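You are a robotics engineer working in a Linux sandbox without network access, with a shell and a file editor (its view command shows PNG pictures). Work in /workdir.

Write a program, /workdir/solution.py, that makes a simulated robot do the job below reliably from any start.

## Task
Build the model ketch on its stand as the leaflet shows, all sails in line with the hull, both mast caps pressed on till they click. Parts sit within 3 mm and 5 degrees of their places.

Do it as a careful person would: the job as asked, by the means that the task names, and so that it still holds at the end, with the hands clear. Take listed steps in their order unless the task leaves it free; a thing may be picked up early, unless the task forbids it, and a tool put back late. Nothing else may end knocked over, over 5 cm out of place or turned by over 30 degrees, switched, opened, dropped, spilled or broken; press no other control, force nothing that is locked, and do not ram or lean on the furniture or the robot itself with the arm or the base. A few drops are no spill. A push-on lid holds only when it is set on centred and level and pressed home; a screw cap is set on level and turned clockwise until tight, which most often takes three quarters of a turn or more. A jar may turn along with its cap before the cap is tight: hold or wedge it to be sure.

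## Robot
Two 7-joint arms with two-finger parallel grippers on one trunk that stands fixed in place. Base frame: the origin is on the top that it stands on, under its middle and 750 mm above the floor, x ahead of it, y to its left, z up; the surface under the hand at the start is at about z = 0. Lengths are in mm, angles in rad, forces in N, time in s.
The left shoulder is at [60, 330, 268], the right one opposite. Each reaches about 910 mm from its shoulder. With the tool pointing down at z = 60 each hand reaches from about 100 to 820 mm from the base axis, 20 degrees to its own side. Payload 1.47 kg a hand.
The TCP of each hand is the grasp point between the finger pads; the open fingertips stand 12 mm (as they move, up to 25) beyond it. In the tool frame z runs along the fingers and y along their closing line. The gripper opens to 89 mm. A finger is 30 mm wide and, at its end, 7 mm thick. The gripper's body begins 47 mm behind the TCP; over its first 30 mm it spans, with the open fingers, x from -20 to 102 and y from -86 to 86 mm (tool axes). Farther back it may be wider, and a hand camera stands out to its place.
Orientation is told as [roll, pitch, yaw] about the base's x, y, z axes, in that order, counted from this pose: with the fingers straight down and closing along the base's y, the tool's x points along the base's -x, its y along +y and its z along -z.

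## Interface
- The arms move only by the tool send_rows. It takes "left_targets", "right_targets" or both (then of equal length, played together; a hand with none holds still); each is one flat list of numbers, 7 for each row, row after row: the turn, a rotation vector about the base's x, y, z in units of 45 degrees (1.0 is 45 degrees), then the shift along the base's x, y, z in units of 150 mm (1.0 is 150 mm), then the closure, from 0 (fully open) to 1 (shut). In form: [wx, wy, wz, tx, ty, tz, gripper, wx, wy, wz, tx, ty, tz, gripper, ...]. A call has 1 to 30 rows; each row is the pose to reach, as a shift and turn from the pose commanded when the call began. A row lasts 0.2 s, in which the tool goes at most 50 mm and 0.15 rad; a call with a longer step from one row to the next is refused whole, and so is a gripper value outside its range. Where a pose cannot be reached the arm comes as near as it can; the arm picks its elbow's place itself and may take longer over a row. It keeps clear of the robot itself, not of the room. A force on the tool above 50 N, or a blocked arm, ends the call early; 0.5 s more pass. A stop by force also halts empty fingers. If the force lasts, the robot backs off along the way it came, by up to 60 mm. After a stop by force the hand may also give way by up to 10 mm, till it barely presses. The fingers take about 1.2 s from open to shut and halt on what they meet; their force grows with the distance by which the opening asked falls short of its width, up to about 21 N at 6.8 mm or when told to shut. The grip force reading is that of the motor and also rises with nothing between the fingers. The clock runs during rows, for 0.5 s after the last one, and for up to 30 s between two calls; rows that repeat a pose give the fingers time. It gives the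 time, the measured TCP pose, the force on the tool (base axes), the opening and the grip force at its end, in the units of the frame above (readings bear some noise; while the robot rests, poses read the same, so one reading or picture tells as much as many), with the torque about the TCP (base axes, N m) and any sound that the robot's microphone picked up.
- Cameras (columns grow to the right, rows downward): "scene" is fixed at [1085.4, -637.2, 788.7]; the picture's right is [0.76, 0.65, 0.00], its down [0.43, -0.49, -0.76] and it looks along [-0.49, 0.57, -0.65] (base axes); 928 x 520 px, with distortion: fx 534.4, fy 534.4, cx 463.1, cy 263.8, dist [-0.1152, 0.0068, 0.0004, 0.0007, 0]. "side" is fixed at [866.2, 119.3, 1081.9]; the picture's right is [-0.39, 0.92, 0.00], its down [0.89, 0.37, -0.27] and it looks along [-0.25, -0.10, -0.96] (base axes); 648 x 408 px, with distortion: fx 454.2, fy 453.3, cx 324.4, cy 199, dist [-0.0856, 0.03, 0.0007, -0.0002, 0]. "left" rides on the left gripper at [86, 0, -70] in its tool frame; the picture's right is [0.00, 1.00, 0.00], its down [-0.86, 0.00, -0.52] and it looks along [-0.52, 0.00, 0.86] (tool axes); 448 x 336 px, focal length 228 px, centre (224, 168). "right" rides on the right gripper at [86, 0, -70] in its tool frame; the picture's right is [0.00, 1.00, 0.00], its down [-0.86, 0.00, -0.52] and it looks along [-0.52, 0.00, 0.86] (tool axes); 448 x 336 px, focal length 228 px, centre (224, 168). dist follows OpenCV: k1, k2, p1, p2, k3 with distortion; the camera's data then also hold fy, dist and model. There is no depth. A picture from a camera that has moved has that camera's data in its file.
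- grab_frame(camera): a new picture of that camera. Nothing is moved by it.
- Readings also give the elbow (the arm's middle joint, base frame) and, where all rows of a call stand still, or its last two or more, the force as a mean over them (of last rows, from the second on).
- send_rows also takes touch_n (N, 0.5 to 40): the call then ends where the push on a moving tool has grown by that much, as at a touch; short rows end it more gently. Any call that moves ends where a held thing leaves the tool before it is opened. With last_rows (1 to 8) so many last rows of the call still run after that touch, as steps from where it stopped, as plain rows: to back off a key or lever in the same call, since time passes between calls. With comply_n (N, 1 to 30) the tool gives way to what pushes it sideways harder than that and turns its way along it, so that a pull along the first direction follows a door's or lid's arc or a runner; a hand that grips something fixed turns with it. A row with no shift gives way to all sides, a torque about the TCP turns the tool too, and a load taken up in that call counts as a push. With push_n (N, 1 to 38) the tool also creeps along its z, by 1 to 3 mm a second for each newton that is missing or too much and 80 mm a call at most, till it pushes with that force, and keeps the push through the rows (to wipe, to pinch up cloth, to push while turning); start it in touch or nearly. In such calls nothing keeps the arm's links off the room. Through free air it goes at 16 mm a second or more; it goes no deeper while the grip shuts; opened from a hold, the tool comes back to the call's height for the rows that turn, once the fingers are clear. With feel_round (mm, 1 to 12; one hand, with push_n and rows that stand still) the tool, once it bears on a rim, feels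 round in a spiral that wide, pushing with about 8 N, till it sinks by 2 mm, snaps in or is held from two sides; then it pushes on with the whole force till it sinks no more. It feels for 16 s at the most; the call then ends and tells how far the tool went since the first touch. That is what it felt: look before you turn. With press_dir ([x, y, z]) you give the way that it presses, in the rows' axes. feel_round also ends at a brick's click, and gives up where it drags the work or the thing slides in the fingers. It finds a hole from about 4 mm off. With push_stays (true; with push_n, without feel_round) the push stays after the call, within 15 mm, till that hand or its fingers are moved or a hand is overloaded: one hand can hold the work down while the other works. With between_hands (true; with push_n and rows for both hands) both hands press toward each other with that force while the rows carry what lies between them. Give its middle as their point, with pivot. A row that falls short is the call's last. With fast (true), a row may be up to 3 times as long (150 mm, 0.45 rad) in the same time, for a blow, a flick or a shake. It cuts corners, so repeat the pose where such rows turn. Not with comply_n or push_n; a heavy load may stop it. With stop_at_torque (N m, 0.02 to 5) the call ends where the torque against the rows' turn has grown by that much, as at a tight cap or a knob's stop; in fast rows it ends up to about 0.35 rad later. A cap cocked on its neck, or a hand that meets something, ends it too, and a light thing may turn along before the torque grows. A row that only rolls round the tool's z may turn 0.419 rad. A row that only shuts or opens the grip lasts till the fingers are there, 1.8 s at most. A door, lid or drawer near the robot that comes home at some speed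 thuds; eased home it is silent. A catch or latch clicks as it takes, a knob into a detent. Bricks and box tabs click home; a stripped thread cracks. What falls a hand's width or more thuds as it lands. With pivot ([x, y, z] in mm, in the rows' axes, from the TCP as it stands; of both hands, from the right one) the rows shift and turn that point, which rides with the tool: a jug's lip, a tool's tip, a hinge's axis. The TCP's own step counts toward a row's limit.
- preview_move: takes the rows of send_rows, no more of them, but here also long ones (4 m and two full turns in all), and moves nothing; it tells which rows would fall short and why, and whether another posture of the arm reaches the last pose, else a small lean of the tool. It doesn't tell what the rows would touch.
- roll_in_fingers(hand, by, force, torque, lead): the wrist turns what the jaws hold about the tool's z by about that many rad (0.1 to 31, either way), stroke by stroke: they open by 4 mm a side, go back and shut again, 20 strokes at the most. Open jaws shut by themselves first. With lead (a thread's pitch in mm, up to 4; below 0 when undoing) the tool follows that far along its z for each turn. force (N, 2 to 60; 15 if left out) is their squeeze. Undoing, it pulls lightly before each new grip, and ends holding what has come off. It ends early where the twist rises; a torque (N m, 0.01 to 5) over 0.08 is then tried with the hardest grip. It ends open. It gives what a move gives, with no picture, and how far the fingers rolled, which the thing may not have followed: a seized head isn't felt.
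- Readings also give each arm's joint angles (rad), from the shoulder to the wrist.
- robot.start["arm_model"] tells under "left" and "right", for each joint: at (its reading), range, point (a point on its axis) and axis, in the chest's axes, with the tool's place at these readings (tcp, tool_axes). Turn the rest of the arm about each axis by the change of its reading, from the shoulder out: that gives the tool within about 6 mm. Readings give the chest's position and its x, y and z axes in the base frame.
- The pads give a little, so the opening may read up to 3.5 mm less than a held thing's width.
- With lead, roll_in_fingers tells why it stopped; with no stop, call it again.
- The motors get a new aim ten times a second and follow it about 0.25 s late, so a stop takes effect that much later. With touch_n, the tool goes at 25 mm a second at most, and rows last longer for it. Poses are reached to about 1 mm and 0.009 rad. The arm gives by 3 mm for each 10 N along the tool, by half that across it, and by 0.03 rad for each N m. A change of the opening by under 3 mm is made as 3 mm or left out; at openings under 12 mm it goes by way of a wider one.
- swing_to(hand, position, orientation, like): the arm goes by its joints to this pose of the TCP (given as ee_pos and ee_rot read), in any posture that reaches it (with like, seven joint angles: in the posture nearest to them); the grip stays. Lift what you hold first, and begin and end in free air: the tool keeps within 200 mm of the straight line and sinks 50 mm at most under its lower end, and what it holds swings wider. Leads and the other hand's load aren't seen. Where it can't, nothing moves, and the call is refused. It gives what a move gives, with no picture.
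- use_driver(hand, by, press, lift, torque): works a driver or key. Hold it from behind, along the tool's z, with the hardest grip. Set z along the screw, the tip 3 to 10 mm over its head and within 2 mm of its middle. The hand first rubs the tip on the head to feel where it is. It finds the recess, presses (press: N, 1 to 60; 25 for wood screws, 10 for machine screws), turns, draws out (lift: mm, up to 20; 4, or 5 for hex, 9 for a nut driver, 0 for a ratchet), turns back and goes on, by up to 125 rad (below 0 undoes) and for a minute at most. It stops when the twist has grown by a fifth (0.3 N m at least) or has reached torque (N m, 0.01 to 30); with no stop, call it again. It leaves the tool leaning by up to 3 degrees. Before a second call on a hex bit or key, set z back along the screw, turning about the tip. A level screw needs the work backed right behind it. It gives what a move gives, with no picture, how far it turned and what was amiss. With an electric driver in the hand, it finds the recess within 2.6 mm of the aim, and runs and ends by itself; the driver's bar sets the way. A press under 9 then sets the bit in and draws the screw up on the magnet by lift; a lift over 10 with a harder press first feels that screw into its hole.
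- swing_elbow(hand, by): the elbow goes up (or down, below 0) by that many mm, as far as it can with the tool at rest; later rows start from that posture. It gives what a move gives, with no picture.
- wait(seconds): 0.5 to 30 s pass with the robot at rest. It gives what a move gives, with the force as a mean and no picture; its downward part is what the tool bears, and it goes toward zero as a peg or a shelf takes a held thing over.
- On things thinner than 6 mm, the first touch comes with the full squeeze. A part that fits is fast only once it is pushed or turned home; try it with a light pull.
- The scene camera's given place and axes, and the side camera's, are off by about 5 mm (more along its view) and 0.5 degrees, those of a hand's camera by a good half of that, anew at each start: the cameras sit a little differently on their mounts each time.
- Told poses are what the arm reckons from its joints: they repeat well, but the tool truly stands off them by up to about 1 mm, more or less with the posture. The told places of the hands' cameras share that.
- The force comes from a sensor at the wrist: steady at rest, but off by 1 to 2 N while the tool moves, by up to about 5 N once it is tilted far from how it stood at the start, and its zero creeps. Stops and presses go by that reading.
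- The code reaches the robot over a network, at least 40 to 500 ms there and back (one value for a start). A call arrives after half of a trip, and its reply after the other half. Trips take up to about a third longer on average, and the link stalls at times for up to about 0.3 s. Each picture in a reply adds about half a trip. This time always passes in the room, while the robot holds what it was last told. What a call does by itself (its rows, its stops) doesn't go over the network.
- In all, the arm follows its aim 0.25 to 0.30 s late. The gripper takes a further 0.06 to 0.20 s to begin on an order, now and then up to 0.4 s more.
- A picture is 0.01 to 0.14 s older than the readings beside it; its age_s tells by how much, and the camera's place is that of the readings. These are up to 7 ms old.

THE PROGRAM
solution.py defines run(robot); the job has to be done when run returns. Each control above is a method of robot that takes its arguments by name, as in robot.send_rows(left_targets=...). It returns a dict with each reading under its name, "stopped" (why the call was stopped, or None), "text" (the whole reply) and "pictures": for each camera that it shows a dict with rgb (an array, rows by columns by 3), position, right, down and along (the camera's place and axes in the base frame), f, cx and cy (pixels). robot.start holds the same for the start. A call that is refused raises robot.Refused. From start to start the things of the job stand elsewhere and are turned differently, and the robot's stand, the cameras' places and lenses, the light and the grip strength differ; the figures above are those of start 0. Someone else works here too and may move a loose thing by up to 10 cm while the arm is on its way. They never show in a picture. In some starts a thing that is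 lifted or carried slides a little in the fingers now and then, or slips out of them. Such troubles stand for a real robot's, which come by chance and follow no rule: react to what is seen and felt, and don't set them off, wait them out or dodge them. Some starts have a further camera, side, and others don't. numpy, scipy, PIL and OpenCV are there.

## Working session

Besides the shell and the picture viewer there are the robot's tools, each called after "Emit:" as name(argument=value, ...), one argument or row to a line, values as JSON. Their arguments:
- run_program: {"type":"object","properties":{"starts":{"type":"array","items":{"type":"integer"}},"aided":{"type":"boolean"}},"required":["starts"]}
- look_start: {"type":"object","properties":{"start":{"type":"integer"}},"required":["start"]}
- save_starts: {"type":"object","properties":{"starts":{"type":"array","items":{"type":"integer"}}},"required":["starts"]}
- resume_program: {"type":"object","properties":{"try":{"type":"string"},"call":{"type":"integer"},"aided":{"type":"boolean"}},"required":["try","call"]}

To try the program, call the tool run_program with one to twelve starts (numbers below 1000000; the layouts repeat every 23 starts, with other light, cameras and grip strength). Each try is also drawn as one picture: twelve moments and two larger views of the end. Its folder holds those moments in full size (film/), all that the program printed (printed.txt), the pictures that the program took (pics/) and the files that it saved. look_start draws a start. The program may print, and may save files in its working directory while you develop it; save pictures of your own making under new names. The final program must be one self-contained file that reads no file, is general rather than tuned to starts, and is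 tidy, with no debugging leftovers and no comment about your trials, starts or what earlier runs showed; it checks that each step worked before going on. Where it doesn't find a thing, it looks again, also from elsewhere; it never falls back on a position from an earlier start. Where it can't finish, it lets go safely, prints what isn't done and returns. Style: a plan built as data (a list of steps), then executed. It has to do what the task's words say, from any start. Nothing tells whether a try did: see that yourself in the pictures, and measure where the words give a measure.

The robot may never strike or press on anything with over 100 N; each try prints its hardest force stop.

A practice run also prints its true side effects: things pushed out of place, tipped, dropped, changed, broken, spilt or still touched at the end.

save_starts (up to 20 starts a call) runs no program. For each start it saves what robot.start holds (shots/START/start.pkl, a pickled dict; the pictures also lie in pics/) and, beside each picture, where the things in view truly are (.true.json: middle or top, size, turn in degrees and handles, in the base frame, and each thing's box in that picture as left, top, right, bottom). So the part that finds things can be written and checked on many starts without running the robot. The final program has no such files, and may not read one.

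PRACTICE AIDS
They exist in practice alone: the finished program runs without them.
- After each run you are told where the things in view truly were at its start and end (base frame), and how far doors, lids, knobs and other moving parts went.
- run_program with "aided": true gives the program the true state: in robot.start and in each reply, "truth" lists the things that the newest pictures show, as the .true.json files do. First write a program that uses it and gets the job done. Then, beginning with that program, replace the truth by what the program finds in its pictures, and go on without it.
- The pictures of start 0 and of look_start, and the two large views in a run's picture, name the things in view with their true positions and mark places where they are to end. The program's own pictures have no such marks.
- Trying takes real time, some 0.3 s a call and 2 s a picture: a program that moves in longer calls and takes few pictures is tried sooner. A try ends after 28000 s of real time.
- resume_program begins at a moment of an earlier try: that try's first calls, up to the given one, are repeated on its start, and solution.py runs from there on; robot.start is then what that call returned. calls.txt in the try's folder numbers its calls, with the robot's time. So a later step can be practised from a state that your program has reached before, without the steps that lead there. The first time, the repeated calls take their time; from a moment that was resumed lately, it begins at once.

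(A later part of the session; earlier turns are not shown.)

Emit:
run_program(
  starts=[146,148,149,150,152,153,154,155,161,167],
)

```text
start 146: the program ran to its end; ended at 545 s after 240 calls; force stops 0; side effects: none; picture: runs/048_start146/film.png
truly, at the start (base frame, mm): red lower hull middle [625.0, -330.0, 28.0], turned 90.0 degrees; blue upper hull middle [683.0, 77.0, 31.0], turned -92.0 degrees; rudder middle [550.0, -452.0, 49.0], turned 90.0 degrees; bowsprit middle [550.0, 209.0, 25.0], turned -75.0 degrees; deck cabin middle [527.0, -306.0, 25.0], turned -30.0 degrees; lifebuoy middle [644.0, -146.0, 15.0], turned -29.0 degrees; water cask middle [484.0, -243.0, 21.0], turned -105.0 degrees; dinghy middle [596.0, 120.0, 19.0], turned 56.0 degrees; fore hatch middle [474.0, 63.0, 18.0], turned 113.0 degrees; long mast middle [475.0, 295.0, 109.0], turned 90.0 degrees; short mast middle [475.0, -495.0, 71.0], turned 90.0 degrees; large sail middle [360.0, -396.0, 75.0], turned 90.0 degrees; topsail middle [360.0, 256.0, 42.0], turned 90.0 degrees; small sail middle [445.0, -399.0, 63.0], turned 90.0 degrees; foresail middle [440.0, 188.0, 84.0], turned 90.0 degrees; mast cap middle [540.0, -208.0, 18.0], turned -34.0 degrees
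truly, at the end (base frame, mm): red lower hull middle [625.0, -329.0, 28.0], turned 90.0 degrees; blue upper hull middle [408.0, 341.0, 32.0], turned 93.0 degrees; rudder middle [550.0, -452.0, 49.0], turned 90.0 degrees; bowsprit middle [550.0, 209.0, 25.0], turned -42.0 degrees; deck cabin middle [527.0, -306.0, 25.0], turned -30.0 degrees; lifebuoy middle [644.0, -146.0, 15.0], turned -29.0 degrees; water cask middle [484.0, -243.0, 21.0], turned -105.0 degrees; dinghy middle [596.0, 120.0, 19.0], turned 56.0 degrees; fore hatch middle [474.0, 63.0, 18.0], turned 113.0 degrees; long mast middle [475.0, 295.0, 109.0], turned 90.0 degrees; short mast middle [475.0, -495.0, 71.0], turned 90.0 degrees; large sail middle [360.0, -396.0, 75.0], turned 90.0 degrees; topsail middle [353.0, 257.0, 41.0], turned 79.0 degrees; small sail middle [445.0, -399.0, 62.0], turned 90.0 degrees; foresail middle [442.0, 188.0, 85.0], turned 87.0 degrees; mast cap middle [540.0, -208.0, 18.0], turned -34.0 degrees
Setback: the blue hull cannot be made out in the hand
Setback: no free way
Setback: no free way
Setback: no free way
Setback: no free way
Setback: no free way
Setback: no free way
Stopped: no free way. Not done: fit red hull, fit blue hull, fit rudder, fit bowsprit, fit cask, fit hatch, fit dinghy, fit cabin, fit lifebuoy, fit short mast, fit long mast, fit small sail, fit large sail, fit topsail, fit foresail, fit mizzen cap, press mizzen cap, fit main cap, press main cap, check rudder, check bowsprit, check cask, check hatch, check dinghy, check cabin, check lifebuoy, check foresail, trim small sail, trim topsail, trim large sail

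start 148: the program ran to its end; ended at 2173 s after 1573 calls; force stops 0; side effects: none; picture: runs/048_start148/film.png
truly, at the start (base frame, mm): red lower hull middle [775.0, -280.0, 28.0], turned 90.0 degrees; blue upper hull middle [808.0, 275.0, 34.0], turned -95.0 degrees; rudder middle [700.0, -402.0, 49.0], turned 90.0 degrees; bowsprit middle [700.0, 259.0, 25.0], turned -87.0 degrees; deck cabin middle [638.0, -285.0, 25.0], turned 155.0 degrees; lifebuoy middle [753.0, -100.0, 15.0], turned 139.0 degrees; water cask middle [678.0, 78.0, 21.0], turned 85.0 degrees; dinghy middle [621.0, -215.0, 19.0], turned 149.0 degrees; fore hatch middle [694.0, -65.0, 18.0], turned -63.0 degrees; long mast middle [625.0, 345.0, 109.0], turned 90.0 degrees; short mast middle [625.0, -445.0, 71.0], turned 90.0 degrees; large sail middle [510.0, -346.0, 75.0], turned 90.0 degrees; topsail middle [510.0, 306.0, 42.0], turned 90.0 degrees; small sail middle [595.0, -349.0, 63.0], turned 90.0 degrees; foresail middle [590.0, 238.0, 84.0], turned 90.0 degrees; mast cap middle [653.0, 228.0, 18.0], turned -178.0 degrees
truly, at the end (base frame, mm): red lower hull middle [600.0, -59.0, 58.0], turned 90.0 degrees; blue upper hull middle [600.0, -59.0, 88.0], turned 90.0 degrees; rudder middle [599.0, -210.0, 78.0], turned 90.0 degrees; bowsprit middle [600.0, 103.0, 91.0], turned -126.0 degrees; deck cabin middle [600.0, -127.0, 101.0], turned -90.0 degrees; lifebuoy middle [600.0, -127.0, 111.0], turned 30.0 degrees; water cask middle [600.0, -94.0, 97.0], turned 41.0 degrees; dinghy middle [600.0, -51.0, 95.0], turned -90.0 degrees; fore hatch middle [600.0, 12.0, 94.0], turned 180.0 degrees; long mast middle [600.0, -17.0, 185.0], turned 34.0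 degrees; short mast middle [600.0, -161.0, 147.0], turned -117.0 degrees; large sail middle [600.0, -77.0, 175.0], turned 90.0 degrees; topsail middle [601.0, -57.0, 236.0], turned 91.0 degrees; small sail middle [600.0, -199.0, 162.0], turned 91.0 degrees; foresail middle [600.0, 72.0, 160.0], turned 90.0 degrees; mast cap middle [600.0, -162.0, 205.0], turned 162.0 degrees
The ketch is built.

start 149: the program ran to its end; ended at 2036 s after 1520 calls; force stops 0; side effects: none; picture: runs/048_start149/film.png
truly, at the start (base frame, mm): red lower hull middle [725.0, -380.0, 28.0], turned 90.0 degrees; blue upper hull middle [725.0, 80.0, 34.0], turned 90.0 degrees; rudder middle [650.0, -502.0, 49.0], turned 90.0 degrees; bowsprit middle [650.0, 159.0, 25.0], turned -83.0 degrees; deck cabin middle [613.0, -358.0, 25.0], turned 134.0 degrees; lifebuoy middle [784.0, -61.0, 4.0], turned -160.0 degrees; water cask middle [667.0, -83.0, 21.0], turned -113.0 degrees; dinghy middle [783.0, -159.0, 14.0], turned 51.0 degrees; fore hatch middle [638.0, 72.0, 18.0], turned -121.0 degrees; long mast middle [575.0, 245.0, 109.0], turned 90.0 degrees; short mast middle [575.0, -545.0, 71.0], turned 90.0 degrees; large sail middle [460.0, -446.0, 75.0], turned 90.0 degrees; topsail middle [460.0, 206.0, 42.0], turned 90.0 degrees; small sail middle [545.0, -449.0, 63.0], turned 90.0 degrees; foresail middle [540.0, 138.0, 84.0], turned 90.0 degrees; mast cap middle [695.0, -143.0, 18.0], turned -135.0 degrees
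truly, at the end (base frame, mm): red lower hull middle [550.0, -159.0, 58.0], turned 90.0 degrees; blue upper hull middle [550.0, -159.0, 88.0], turned 90.0 degrees; rudder middle [550.0, -310.0, 78.0], turned 90.0 degrees; bowsprit middle [550.0, 3.0, 91.0], turned -82.0 degrees; deck cabin middle [550.0, -227.0, 101.0], turned 90.0 degrees; lifebuoy middle [550.0, -226.0, 111.0], turned 100.0 degrees; water cask middle [550.0, -194.0, 97.0], turned 15.0 degrees; dinghy middle [550.0, -152.0, 95.0], turned -90.0 degrees; fore hatch middle [550.0, -89.0, 94.0], turned -90.0 degrees; long mast middle [550.0, -117.0, 185.0], turned 49.0 degrees; short mast middle [550.0, -261.0, 147.0], turned -165.0 degrees; large sail middle [548.0, -178.0, 174.0], turned 88.0 degrees; topsail middle [549.0, -157.0, 236.0], turned 89.0 degrees; small sail middle [549.0, -300.0, 162.0], turned 90.0 degrees; foresail middle [550.0, -28.0, 160.0], turned 90.0 degrees; mast cap middle [550.0, -120.0, 280.0], turned 128.0 degrees
Setback: the red hull is not where it was
The ketch is built.

start 150: the program ran to its end; ended at 1910 s after 1517 calls; force stops 0; side effects: none; picture: runs/048_start150/film.png
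truly, at the start (base frame, mm): red lower hull middle [675.0, -280.0, 28.0], turned 90.0 degrees; blue upper hull middle [675.0, 180.0, 34.0], turned 90.0 degrees; rudder middle [600.0, -402.0, 49.0], turned 90.0 degrees; bowsprit middle [600.0, 259.0, 25.0], turned -78.0 degrees; deck cabin middle [458.0, -437.0, 25.0], turned -26.0 degrees; lifebuoy middle [686.0, -42.0, 15.0], turned 169.0 degrees; water cask middle [571.0, -27.0, 21.0], turned 109.0 degrees; dinghy middle [730.0, -67.0, 13.0], turned 93.0 degrees; fore hatch middle [570.0, -122.0, 18.0], turned -10.0 degrees; long mast middle [525.0, 345.0, 109.0], turned 90.0 degrees; short mast middle [525.0, -445.0, 71.0], turned 90.0 degrees; large sail middle [410.0, -346.0, 75.0], turned 90.0 degrees; topsail middle [410.0, 306.0, 42.0], turned 90.0 degrees; small sail middle [495.0, -349.0, 63.0], turned 90.0 degrees; foresail middle [490.0, 238.0, 84.0], turned 90.0 degrees; mast cap middle [568.0, 151.0, 18.0], turned 29.0 degrees
truly, at the end (base frame, mm): red lower hull middle [500.0, -59.0, 58.0], turned 90.0 degrees; blue upper hull middle [500.0, -59.0, 88.0], turned 90.0 degrees; rudder middle [501.0, -210.0, 78.0], turned 90.0 degrees; bowsprit middle [498.0, 103.0, 91.0], turned -64.0 degrees; deck cabin middle [500.0, -127.0, 101.0], turned -90.0 degrees; lifebuoy middle [500.0, -127.0, 111.0], turned 106.0 degrees; water cask middle [500.0, -94.0, 97.0], turned 11.0 degrees; dinghy middle [499.0, -52.0, 95.0], turned 90.0 degrees; fore hatch middle [499.0, 11.0, 94.0], turned 91.0 degrees; long mast middle [499.0, -17.0, 185.0], turned -138.0 degrees; short mast middle [501.0, -161.0, 147.0], turned 113.0 degrees; large sail middle [501.0, -78.0, 174.0], turned 92.0 degrees; topsail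 middle [499.0, -57.0, 236.0], turned 90.0 degrees; small sail middle [501.0, -200.0, 162.0], turned 90.0 degrees; foresail middle [502.0, 72.0, 160.0], turned 90.0 degrees; mast cap middle [500.0, -163.0, 204.0], turned 150.0 degrees
Setback: the blue hull does not sit right
The ketch is built.

start 152: the program ran to its end; ended at 2076 s after 1556 calls; force stops 0; side effects: none; picture: runs/048_start152/film.png
truly, at the start (base frame, mm): red lower hull middle [625.0, -330.0, 28.0], turned 90.0 degrees; blue upper hull middle [626.0, 184.0, 34.0], turned 96.0 degrees; rudder middle [550.0, -452.0, 49.0], turned 90.0 degrees; bowsprit middle [550.0, 209.0, 25.0], turned -82.0 degrees; deck cabin middle [495.0, -336.0, 25.0], turned -165.0 degrees; lifebuoy middle [502.0, -268.0, 15.0], turned -166.0 degrees; water cask middle [552.0, -181.0, 21.0], turned 8.0 degrees; dinghy middle [527.0, -109.0, 19.0], turned -59.0 degrees; fore hatch middle [471.0, 227.0, 18.0], turned 160.0 degrees; long mast middle [475.0, 295.0, 109.0], turned 90.0 degrees; short mast middle [475.0, -495.0, 71.0], turned 90.0 degrees; large sail middle [360.0, -396.0, 75.0], turned 90.0 degrees; topsail middle [360.0, 256.0, 42.0], turned 90.0 degrees; small sail middle [445.0, -399.0, 63.0], turned 90.0 degrees; foresail middle [440.0, 188.0, 84.0], turned 90.0 degrees; mast cap middle [523.0, -37.0, 18.0], turned 54.0 degrees
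truly, at the end (base frame, mm): red lower hull middle [450.0, -109.0, 58.0], turned 90.0 degrees; blue upper hull middle [450.0, -109.0, 88.0], turned 90.0 degrees; rudder middle [451.0, -260.0, 78.0], turned 90.0 degrees; bowsprit middle [449.0, 53.0, 91.0], turned -103.0 degrees; deck cabin middle [450.0, -177.0, 101.0], turned 90.0 degrees; lifebuoy middle [449.0, -177.0, 111.0], turned 121.0 degrees; water cask middle [450.0, -144.0, 97.0], turned 54.0 degrees; dinghy middle [450.0, -102.0, 95.0], turned -90.0 degrees; fore hatch middle [450.0, -39.0, 94.0], turned 1.0 degrees; long mast middle [449.0, -67.0, 185.0], turned 135.0 degrees; short mast middle [450.0, -211.0, 147.0], turned 173.0 degrees; large sail middle [449.0, -128.0, 175.0], turned 90.0 degrees; topsail middle [449.0, -107.0, 236.0], turned 90.0 degrees; small sail middle [451.0, -250.0, 162.0], turned 91.0 degrees; foresail middle [449.0, 22.0, 160.0], turned 90.0 degrees; mast cap middle [449.0, -70.0, 280.0], turned 83.0 degrees
Setback: the mizzen cap is not where it was
The ketch is built.

start 153: the program ran to its end; ended at 3759 s after 2202 calls; force stops 0; side effects: none; picture: runs/048_start153/film.png
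truly, at the start (base frame, mm): red lower hull middle [725.0, -380.0, 28.0], turned 90.0 degrees; blue upper hull middle [770.0, 92.0, 34.0], turned -84.0 degrees; rudder middle [650.0, -502.0, 49.0], turned 90.0 degrees; bowsprit middle [650.0, 159.0, 25.0], turned -90.0 degrees; deck cabin middle [650.0, -405.0, 25.0], turned 90.0 degrees; lifebuoy middle [630.0, -236.0, 15.0], turned -74.0 degrees; water cask middle [700.0, -106.0, 21.0], turned -13.0 degrees; dinghy middle [584.0, -304.0, 19.0], turned 142.0 degrees; fore hatch middle [780.0, -346.0, 13.0], turned -80.0 degrees; long mast middle [575.0, 245.0, 109.0], turned 90.0 degrees; short mast middle [575.0, -545.0, 71.0], turned 90.0 degrees; large sail middle [460.0, -446.0, 75.0], turned 90.0 degrees; topsail middle [460.0, 206.0, 42.0], turned 90.0 degrees; small sail middle [545.0, -449.0, 63.0], turned 90.0 degrees; foresail middle [540.0, 138.0, 84.0], turned 90.0 degrees; mast cap middle [784.0, -97.0, 8.0], turned 83.0 degrees
truly, at the end (base frame, mm): red lower hull middle [550.0, -159.0, 58.0], turned 90.0 degrees; blue upper hull middle [550.0, -159.0, 88.0], turned 90.0 degrees; rudder middle [550.0, -310.0, 78.0], turned 90.0 degrees; bowsprit middle [550.0, 3.0, 91.0], turned -154.0 degrees; deck cabin middle [550.0, -226.0, 101.0], turned 90.0 degrees; lifebuoy middle [550.0, -226.0, 111.0], turned -161.0 degrees; water cask middle [550.0, -193.0, 97.0], turned -142.0 degrees; dinghy middle [550.0, -151.0, 95.0], turned 90.0 degrees; fore hatch middle [550.0, -88.0, 94.0], turned 0.0 degrees; long mast middle [550.0, -117.0, 185.0], turned 42.0 degrees; short mast middle [550.0, -260.0, 147.0], turned 100.0 degrees; large sail middle [550.0, -177.0, 174.0], turned 90.0 degrees; topsail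 middle [550.0, -157.0, 236.0], turned 91.0 degrees; small sail middle [549.0, -299.0, 162.0], turned 89.0 degrees; foresail middle [550.0, -28.0, 160.0], turned 90.0 degrees; mast cap middle [550.0, -120.0, 281.0], turned 116.0 degrees
Setback: the mizzen cap slipped out
Setback: the mizzen cap is not where it was
Setback: the mizzen cap is not where it was
Setback: the mizzen cap is not where it was
Setback: the mizzen cap is not where it was
Setback: the mizzen cap is not where it was
Setback: the mizzen cap slipped out
The ketch is built.

start 154: the program ran to its end; ended at 2313 s after 1713 calls; force stops 0; side effects: none; picture: runs/048_start154/film.png
truly, at the start (base frame, mm): red lower hull middle [675.0, -280.0, 28.0], turned 90.0 degrees; blue upper hull middle [707.0, 187.0, 34.0], turned -88.0 degrees; rudder middle [600.0, -402.0, 49.0], turned 90.0 degrees; bowsprit middle [600.0, 259.0, 25.0], turned -90.0 degrees; deck cabin middle [516.0, -489.0, 20.0], turned -37.0 degrees; lifebuoy middle [612.0, -191.0, 15.0], turned -163.0 degrees; water cask middle [549.0, 111.0, 21.0], turned 111.0 degrees; dinghy middle [610.0, 73.0, 19.0], turned -114.0 degrees; fore hatch middle [657.0, -60.0, 18.0], turned -164.0 degrees; long mast middle [525.0, 345.0, 109.0], turned 90.0 degrees; short mast middle [525.0, -445.0, 71.0], turned 90.0 degrees; large sail middle [410.0, -346.0, 75.0], turned 90.0 degrees; topsail middle [410.0, 306.0, 42.0], turned 90.0 degrees; small sail middle [495.0, -349.0, 63.0], turned 90.0 degrees; foresail middle [490.0, 238.0, 84.0], turned 90.0 degrees; mast cap middle [626.0, 399.0, 7.0], turned -87.0 degrees
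truly, at the end (base frame, mm): red lower hull middle [500.0, -59.0, 58.0], turned 90.0 degrees; blue upper hull middle [500.0, -59.0, 88.0], turned 90.0 degrees; rudder middle [500.0, -210.0, 78.0], turned 90.0 degrees; bowsprit middle [500.0, 103.0, 91.0], turned -79.0 degrees; deck cabin middle [499.0, -127.0, 101.0], turned 90.0 degrees; lifebuoy middle [499.0, -128.0, 111.0], turned 104.0 degrees; water cask middle [500.0, -94.0, 97.0], turned -157.0 degrees; dinghy middle [500.0, -52.0, 95.0], turned -91.0 degrees; fore hatch middle [500.0, 11.0, 94.0], turned 180.0 degrees; long mast middle [500.0, -17.0, 185.0], turned -77.0 degrees; short mast middle [500.0, -161.0, 147.0], turned 170.0 degrees; large sail middle [501.0, -78.0, 174.0], turned 91.0 degrees; topsail middle [501.0, -57.0, 236.0], turned 91.0 degrees; small sail middle [499.0, -200.0, 162.0], turned 89.0 degrees; foresail middle [501.0, 72.0, 160.0], turned 90.0 degrees; mast cap middle [500.0, -20.0, 280.0], turned -46.0 degrees
Setback: the red hull slipped out
Setback: the red hull slipped out
The ketch is built.

start 155: the program ran to its end; ended at 2133 s after 1392 calls; force stops 0; side effects: none; picture: runs/048_start155/film.png
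truly, at the start (base frame, mm): red lower hull middle [625.0, -330.0, 28.0], turned 90.0 degrees; blue upper hull middle [614.0, 230.0, 34.0], turned 91.0 degrees; rudder middle [550.0, -452.0, 49.0], turned 90.0 degrees; bowsprit middle [550.0, 209.0, 25.0], turned -77.0 degrees; deck cabin middle [456.0, -563.0, 15.0], turned 80.0 degrees; lifebuoy middle [664.0, -135.0, 15.0], turned 141.0 degrees; water cask middle [594.0, -7.0, 21.0], turned -92.0 degrees; dinghy middle [490.0, -287.0, 19.0], turned 161.0 degrees; fore hatch middle [634.0, -81.0, 18.0], turned 20.0 degrees; long mast middle [475.0, 295.0, 109.0], turned 90.0 degrees; short mast middle [475.0, -495.0, 71.0], turned 90.0 degrees; large sail middle [360.0, -396.0, 75.0], turned 90.0 degrees; topsail middle [360.0, 256.0, 42.0], turned 90.0 degrees; small sail middle [445.0, -399.0, 63.0], turned 90.0 degrees; foresail middle [440.0, 188.0, 84.0], turned 90.0 degrees; mast cap middle [680.0, 37.0, 7.0], turned -85.0 degrees
truly, at the end (base frame, mm): red lower hull middle [450.0, -110.0, 58.0], turned 90.0 degrees; blue upper hull middle [450.0, -109.0, 88.0], turned 90.0 degrees; rudder middle [450.0, -260.0, 78.0], turned 90.0 degrees; bowsprit middle [450.0, 53.0, 91.0], turned -147.0 degrees; deck cabin middle [450.0, -176.0, 101.0], turned 90.0 degrees; lifebuoy middle [449.0, -177.0, 111.0], turned 72.0 degrees; water cask middle [450.0, -143.0, 97.0], turned 129.0 degrees; dinghy middle [450.0, -101.0, 95.0], turned 89.0 degrees; fore hatch middle [450.0, -38.0, 94.0], turned 90.0 degrees; long mast middle [450.0, -67.0, 185.0], turned 3.0 degrees; short mast middle [450.0, -211.0, 147.0], turned -168.0 degrees; large sail middle [449.0, -128.0, 174.0], turned 89.0 degrees; topsail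 middle [451.0, -107.0, 236.0], turned 90.0 degrees; small sail middle [450.0, -249.0, 162.0], turned 91.0 degrees; foresail middle [450.0, 22.0, 160.0], turned 90.0 degrees; mast cap middle [451.0, -70.0, 280.0], turned 36.0 degrees
The ketch is built.

start 161: the program ran to its end; ended at 2112 s after 1598 calls; force stops 0; side effects: none; picture: runs/048_start161/film.png
truly, at the start (base frame, mm): red lower hull middle [675.0, -280.0, 28.0], turned 90.0 degrees; blue upper hull middle [706.0, 162.0, 34.0], turned 100.0 degrees; rudder middle [600.0, -402.0, 49.0], turned 90.0 degrees; bowsprit middle [600.0, 259.0, 25.0], turned -90.0 degrees; deck cabin middle [590.0, -490.0, 15.0], turned 164.0 degrees; lifebuoy middle [646.0, -59.0, 15.0], turned -24.0 degrees; water cask middle [595.0, -200.0, 21.0], turned -97.0 degrees; dinghy middle [542.0, 157.0, 19.0], turned -85.0 degrees; fore hatch middle [581.0, -249.0, 18.0], turned 116.0 degrees; long mast middle [525.0, 345.0, 109.0], turned 90.0 degrees; short mast middle [525.0, -445.0, 71.0], turned 90.0 degrees; large sail middle [410.0, -346.0, 75.0], turned 90.0 degrees; topsail middle [410.0, 306.0, 42.0], turned 90.0 degrees; small sail middle [495.0, -349.0, 63.0], turned 90.0 degrees; foresail middle [490.0, 238.0, 84.0], turned 90.0 degrees; mast cap middle [708.0, -43.0, 18.0], turned -34.0 degrees
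truly, at the end (base frame, mm): red lower hull middle [500.0, -59.0, 58.0], turned 90.0 degrees; blue upper hull middle [500.0, -59.0, 88.0], turned 90.0 degrees; rudder middle [501.0, -209.0, 78.0], turned 90.0 degrees; bowsprit middle [499.0, 103.0, 91.0], turned -91.0 degrees; deck cabin middle [501.0, -126.0, 101.0], turned 90.0 degrees; lifebuoy middle [500.0, -125.0, 111.0], turned 170.0 degrees; water cask middle [500.0, -93.0, 97.0], turned -51.0 degrees; dinghy middle [500.0, -51.0, 95.0], turned -90.0 degrees; fore hatch middle [499.0, 12.0, 94.0], turned -180.0 degrees; long mast middle [500.0, -17.0, 185.0], turned -41.0 degrees; short mast middle [501.0, -161.0, 147.0], turned -136.0 degrees; large sail middle [499.0, -77.0, 174.0], turned 89.0 degrees; topsail middle [499.0, -57.0, 236.0], turned 89.0 degrees; small sail middle [500.0, -199.0, 162.0], turned 90.0 degrees; foresail middle [499.0, 72.0, 160.0], turned 90.0 degrees; mast cap middle [500.0, -162.0, 204.0], turned -102.0 degrees
Setback: the blue hull does not sit right
Setback: the cask is not where it was
The ketch is built.

start 167: the program ran to its end; ended at 2950 s after 1660 calls; force stops 0; side effects: none; picture: runs/048_start167/film.png
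truly, at the start (base frame, mm): red lower hull middle [625.0, -330.0, 28.0], turned 90.0 degrees; blue upper hull middle [659.0, 64.0, 34.0], turned -89.0 degrees; rudder middle [550.0, -452.0, 49.0], turned 90.0 degrees; bowsprit middle [550.0, 209.0, 25.0], turned -87.0 degrees; deck cabin middle [437.0, -512.0, 25.0], turned 92.0 degrees; lifebuoy middle [481.0, -263.0, 15.0], turned 64.0 degrees; water cask middle [694.0, -272.0, 8.0], turned -92.0 degrees; dinghy middle [684.0, -155.0, 15.0], turned 1.0 degrees; fore hatch middle [538.0, -120.0, 18.0], turned -167.0 degrees; long mast middle [475.0, 295.0, 109.0], turned 90.0 degrees; short mast middle [475.0, -495.0, 71.0], turned 90.0 degrees; large sail middle [360.0, -396.0, 75.0], turned 90.0 degrees; topsail middle [360.0, 256.0, 42.0], turned 90.0 degrees; small sail middle [445.0, -399.0, 63.0], turned 90.0 degrees; foresail middle [440.0, 188.0, 84.0], turned 90.0 degrees; mast cap middle [571.0, -50.0, 18.0], turned 148.0 degrees
truly, at the end (base frame, mm): red lower hull middle [450.0, -109.0, 58.0], turned 90.0 degrees; blue upper hull middle [450.0, -109.0, 88.0], turned 90.0 degrees; rudder middle [451.0, -260.0, 78.0], turned 90.0 degrees; bowsprit middle [449.0, 53.0, 91.0], turned -98.0 degrees; deck cabin middle [450.0, -176.0, 101.0], turned -90.0 degrees; lifebuoy middle [451.0, -176.0, 111.0], turned 66.0 degrees; water cask middle [450.0, -144.0, 97.0], turned -160.0 degrees; dinghy middle [450.0, -101.0, 95.0], turned 90.0 degrees; fore hatch middle [449.0, -39.0, 94.0], turned 90.0 degrees; long mast middle [449.0, -67.0, 185.0], turned -48.0 degrees; short mast middle [450.0, -210.0, 147.0], turned 13.0 degrees; large sail middle [451.0, -127.0, 175.0], turned 91.0 degrees; topsail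 middle [448.0, -107.0, 236.0], turned 89.0 degrees; small sail middle [450.0, -249.0, 162.0], turned 90.0 degrees; foresail middle [449.0, 22.0, 160.0], turned 90.0 degrees; mast cap middle [450.0, -212.0, 204.0], turned 152.0 degrees
Setback: the red hull slipped out
The ketch is built.
```

```bash
cd /workdir; cmp solution.py runs/048_start148/solution.py && echo "solution.py is the tested file"; python - <<'E'
from PIL import Image,ImageDraw
import glob,os
out=Image.new('RGB',(5*375,2*300+2*281))
for k,s in enumerate((148,149,150,152,153,154,155,161,167)):
    im=Image.open(sorted(glob.glob(f'runs/048_start{s}/film/*.png'))[-1]).convert('RGB')
    c=im.crop((210,50,485,270)).resize((375,300),Image.LANCZOS);ImageDraw.Draw(c).text((5,5),str(s),fill=(255,255,0));out.paste(c,(k%5*375,k//5*300))
film=sorted(glob.glob('runs/048_start146/film/*.png'))[-5:]
pics=sorted(glob.glob('runs/048_start146/pics/*.png'),key=lambda f:int(os.path.basename(f).split('_')[0]))[-5:]
for k,f in enumerate(film+pics):
    c=Image.open(f).convert('RGB').resize((375,281));ImageDraw.Draw(c).text((5,5),'146 '+os.path.basename(f),fill=(255,255,0));out.paste(c,(k%5*375,600+k//5*281))
out.save('v/a.png')
E
```

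```text
solution.py is the tested file
```

View /workdir/v/a.png

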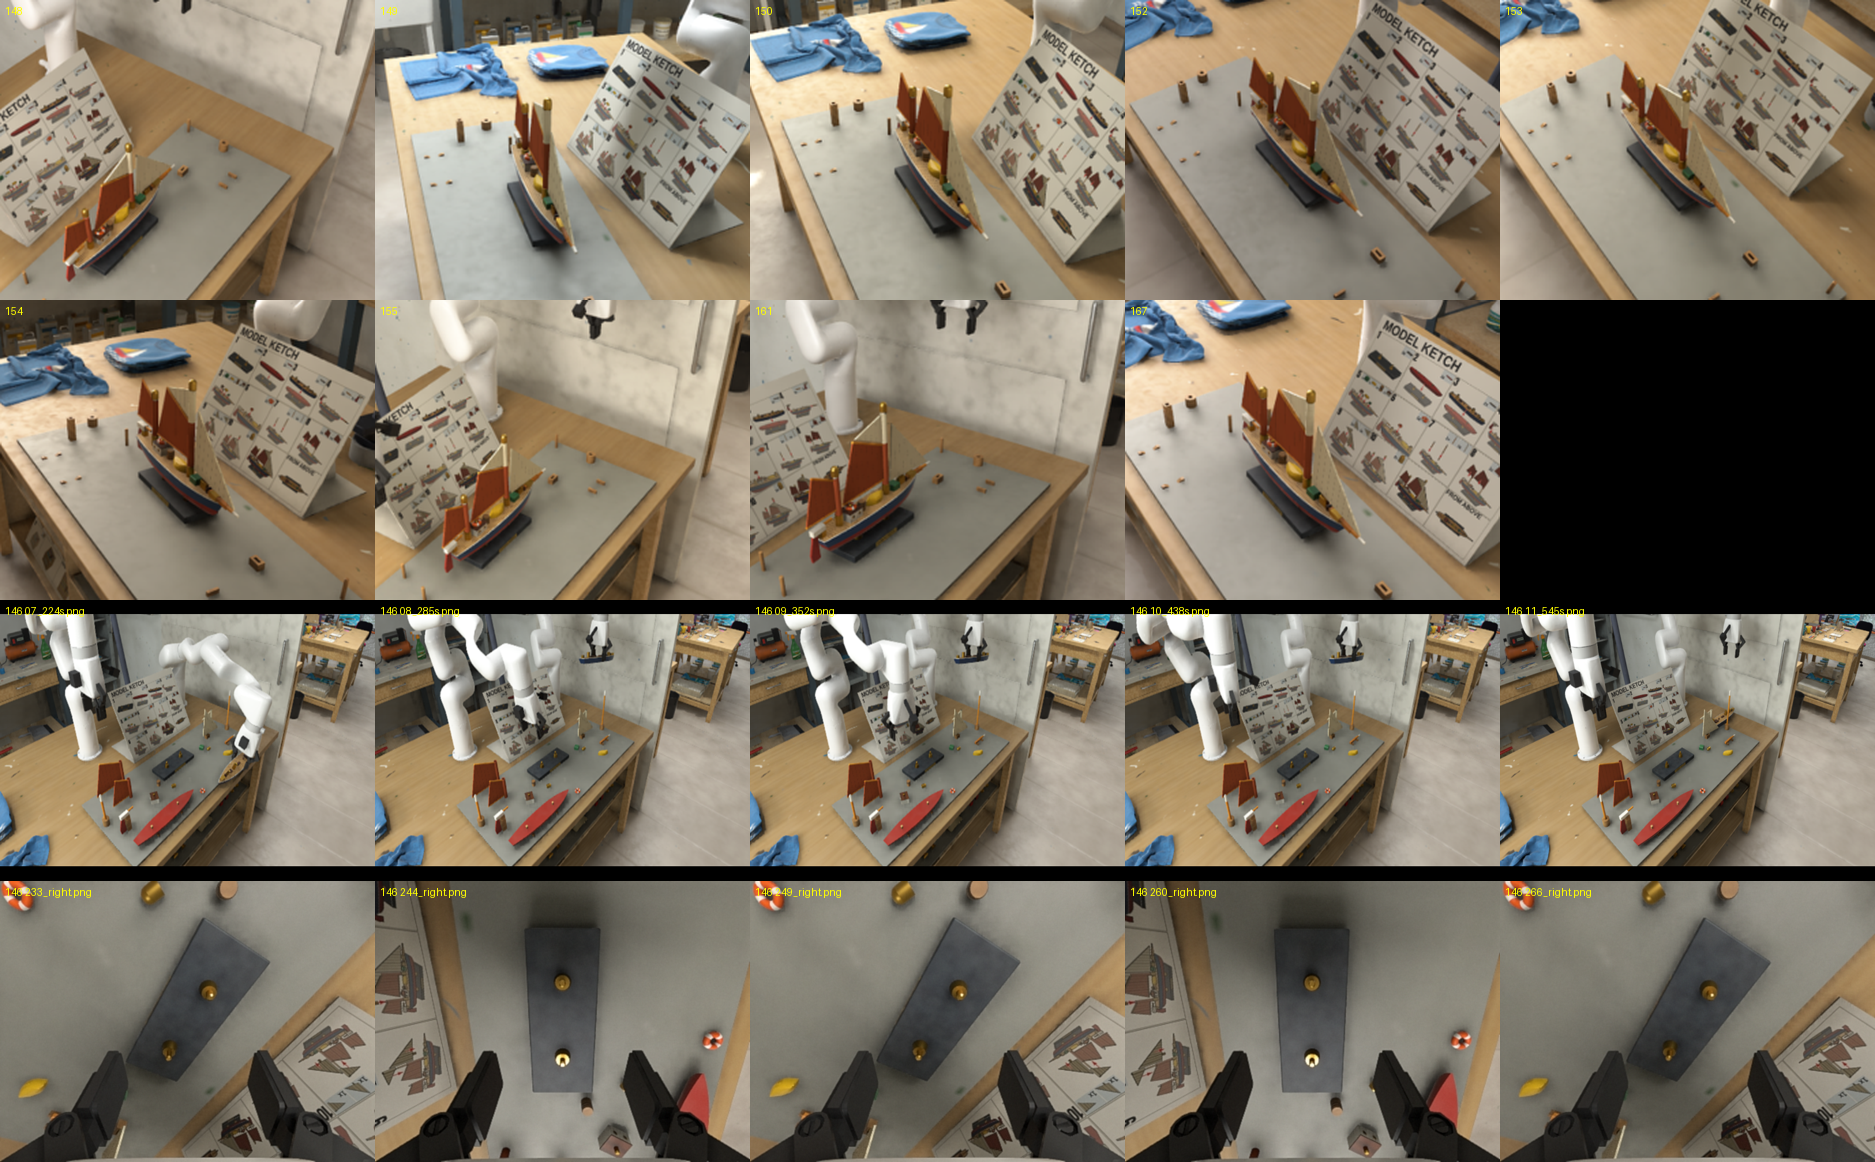

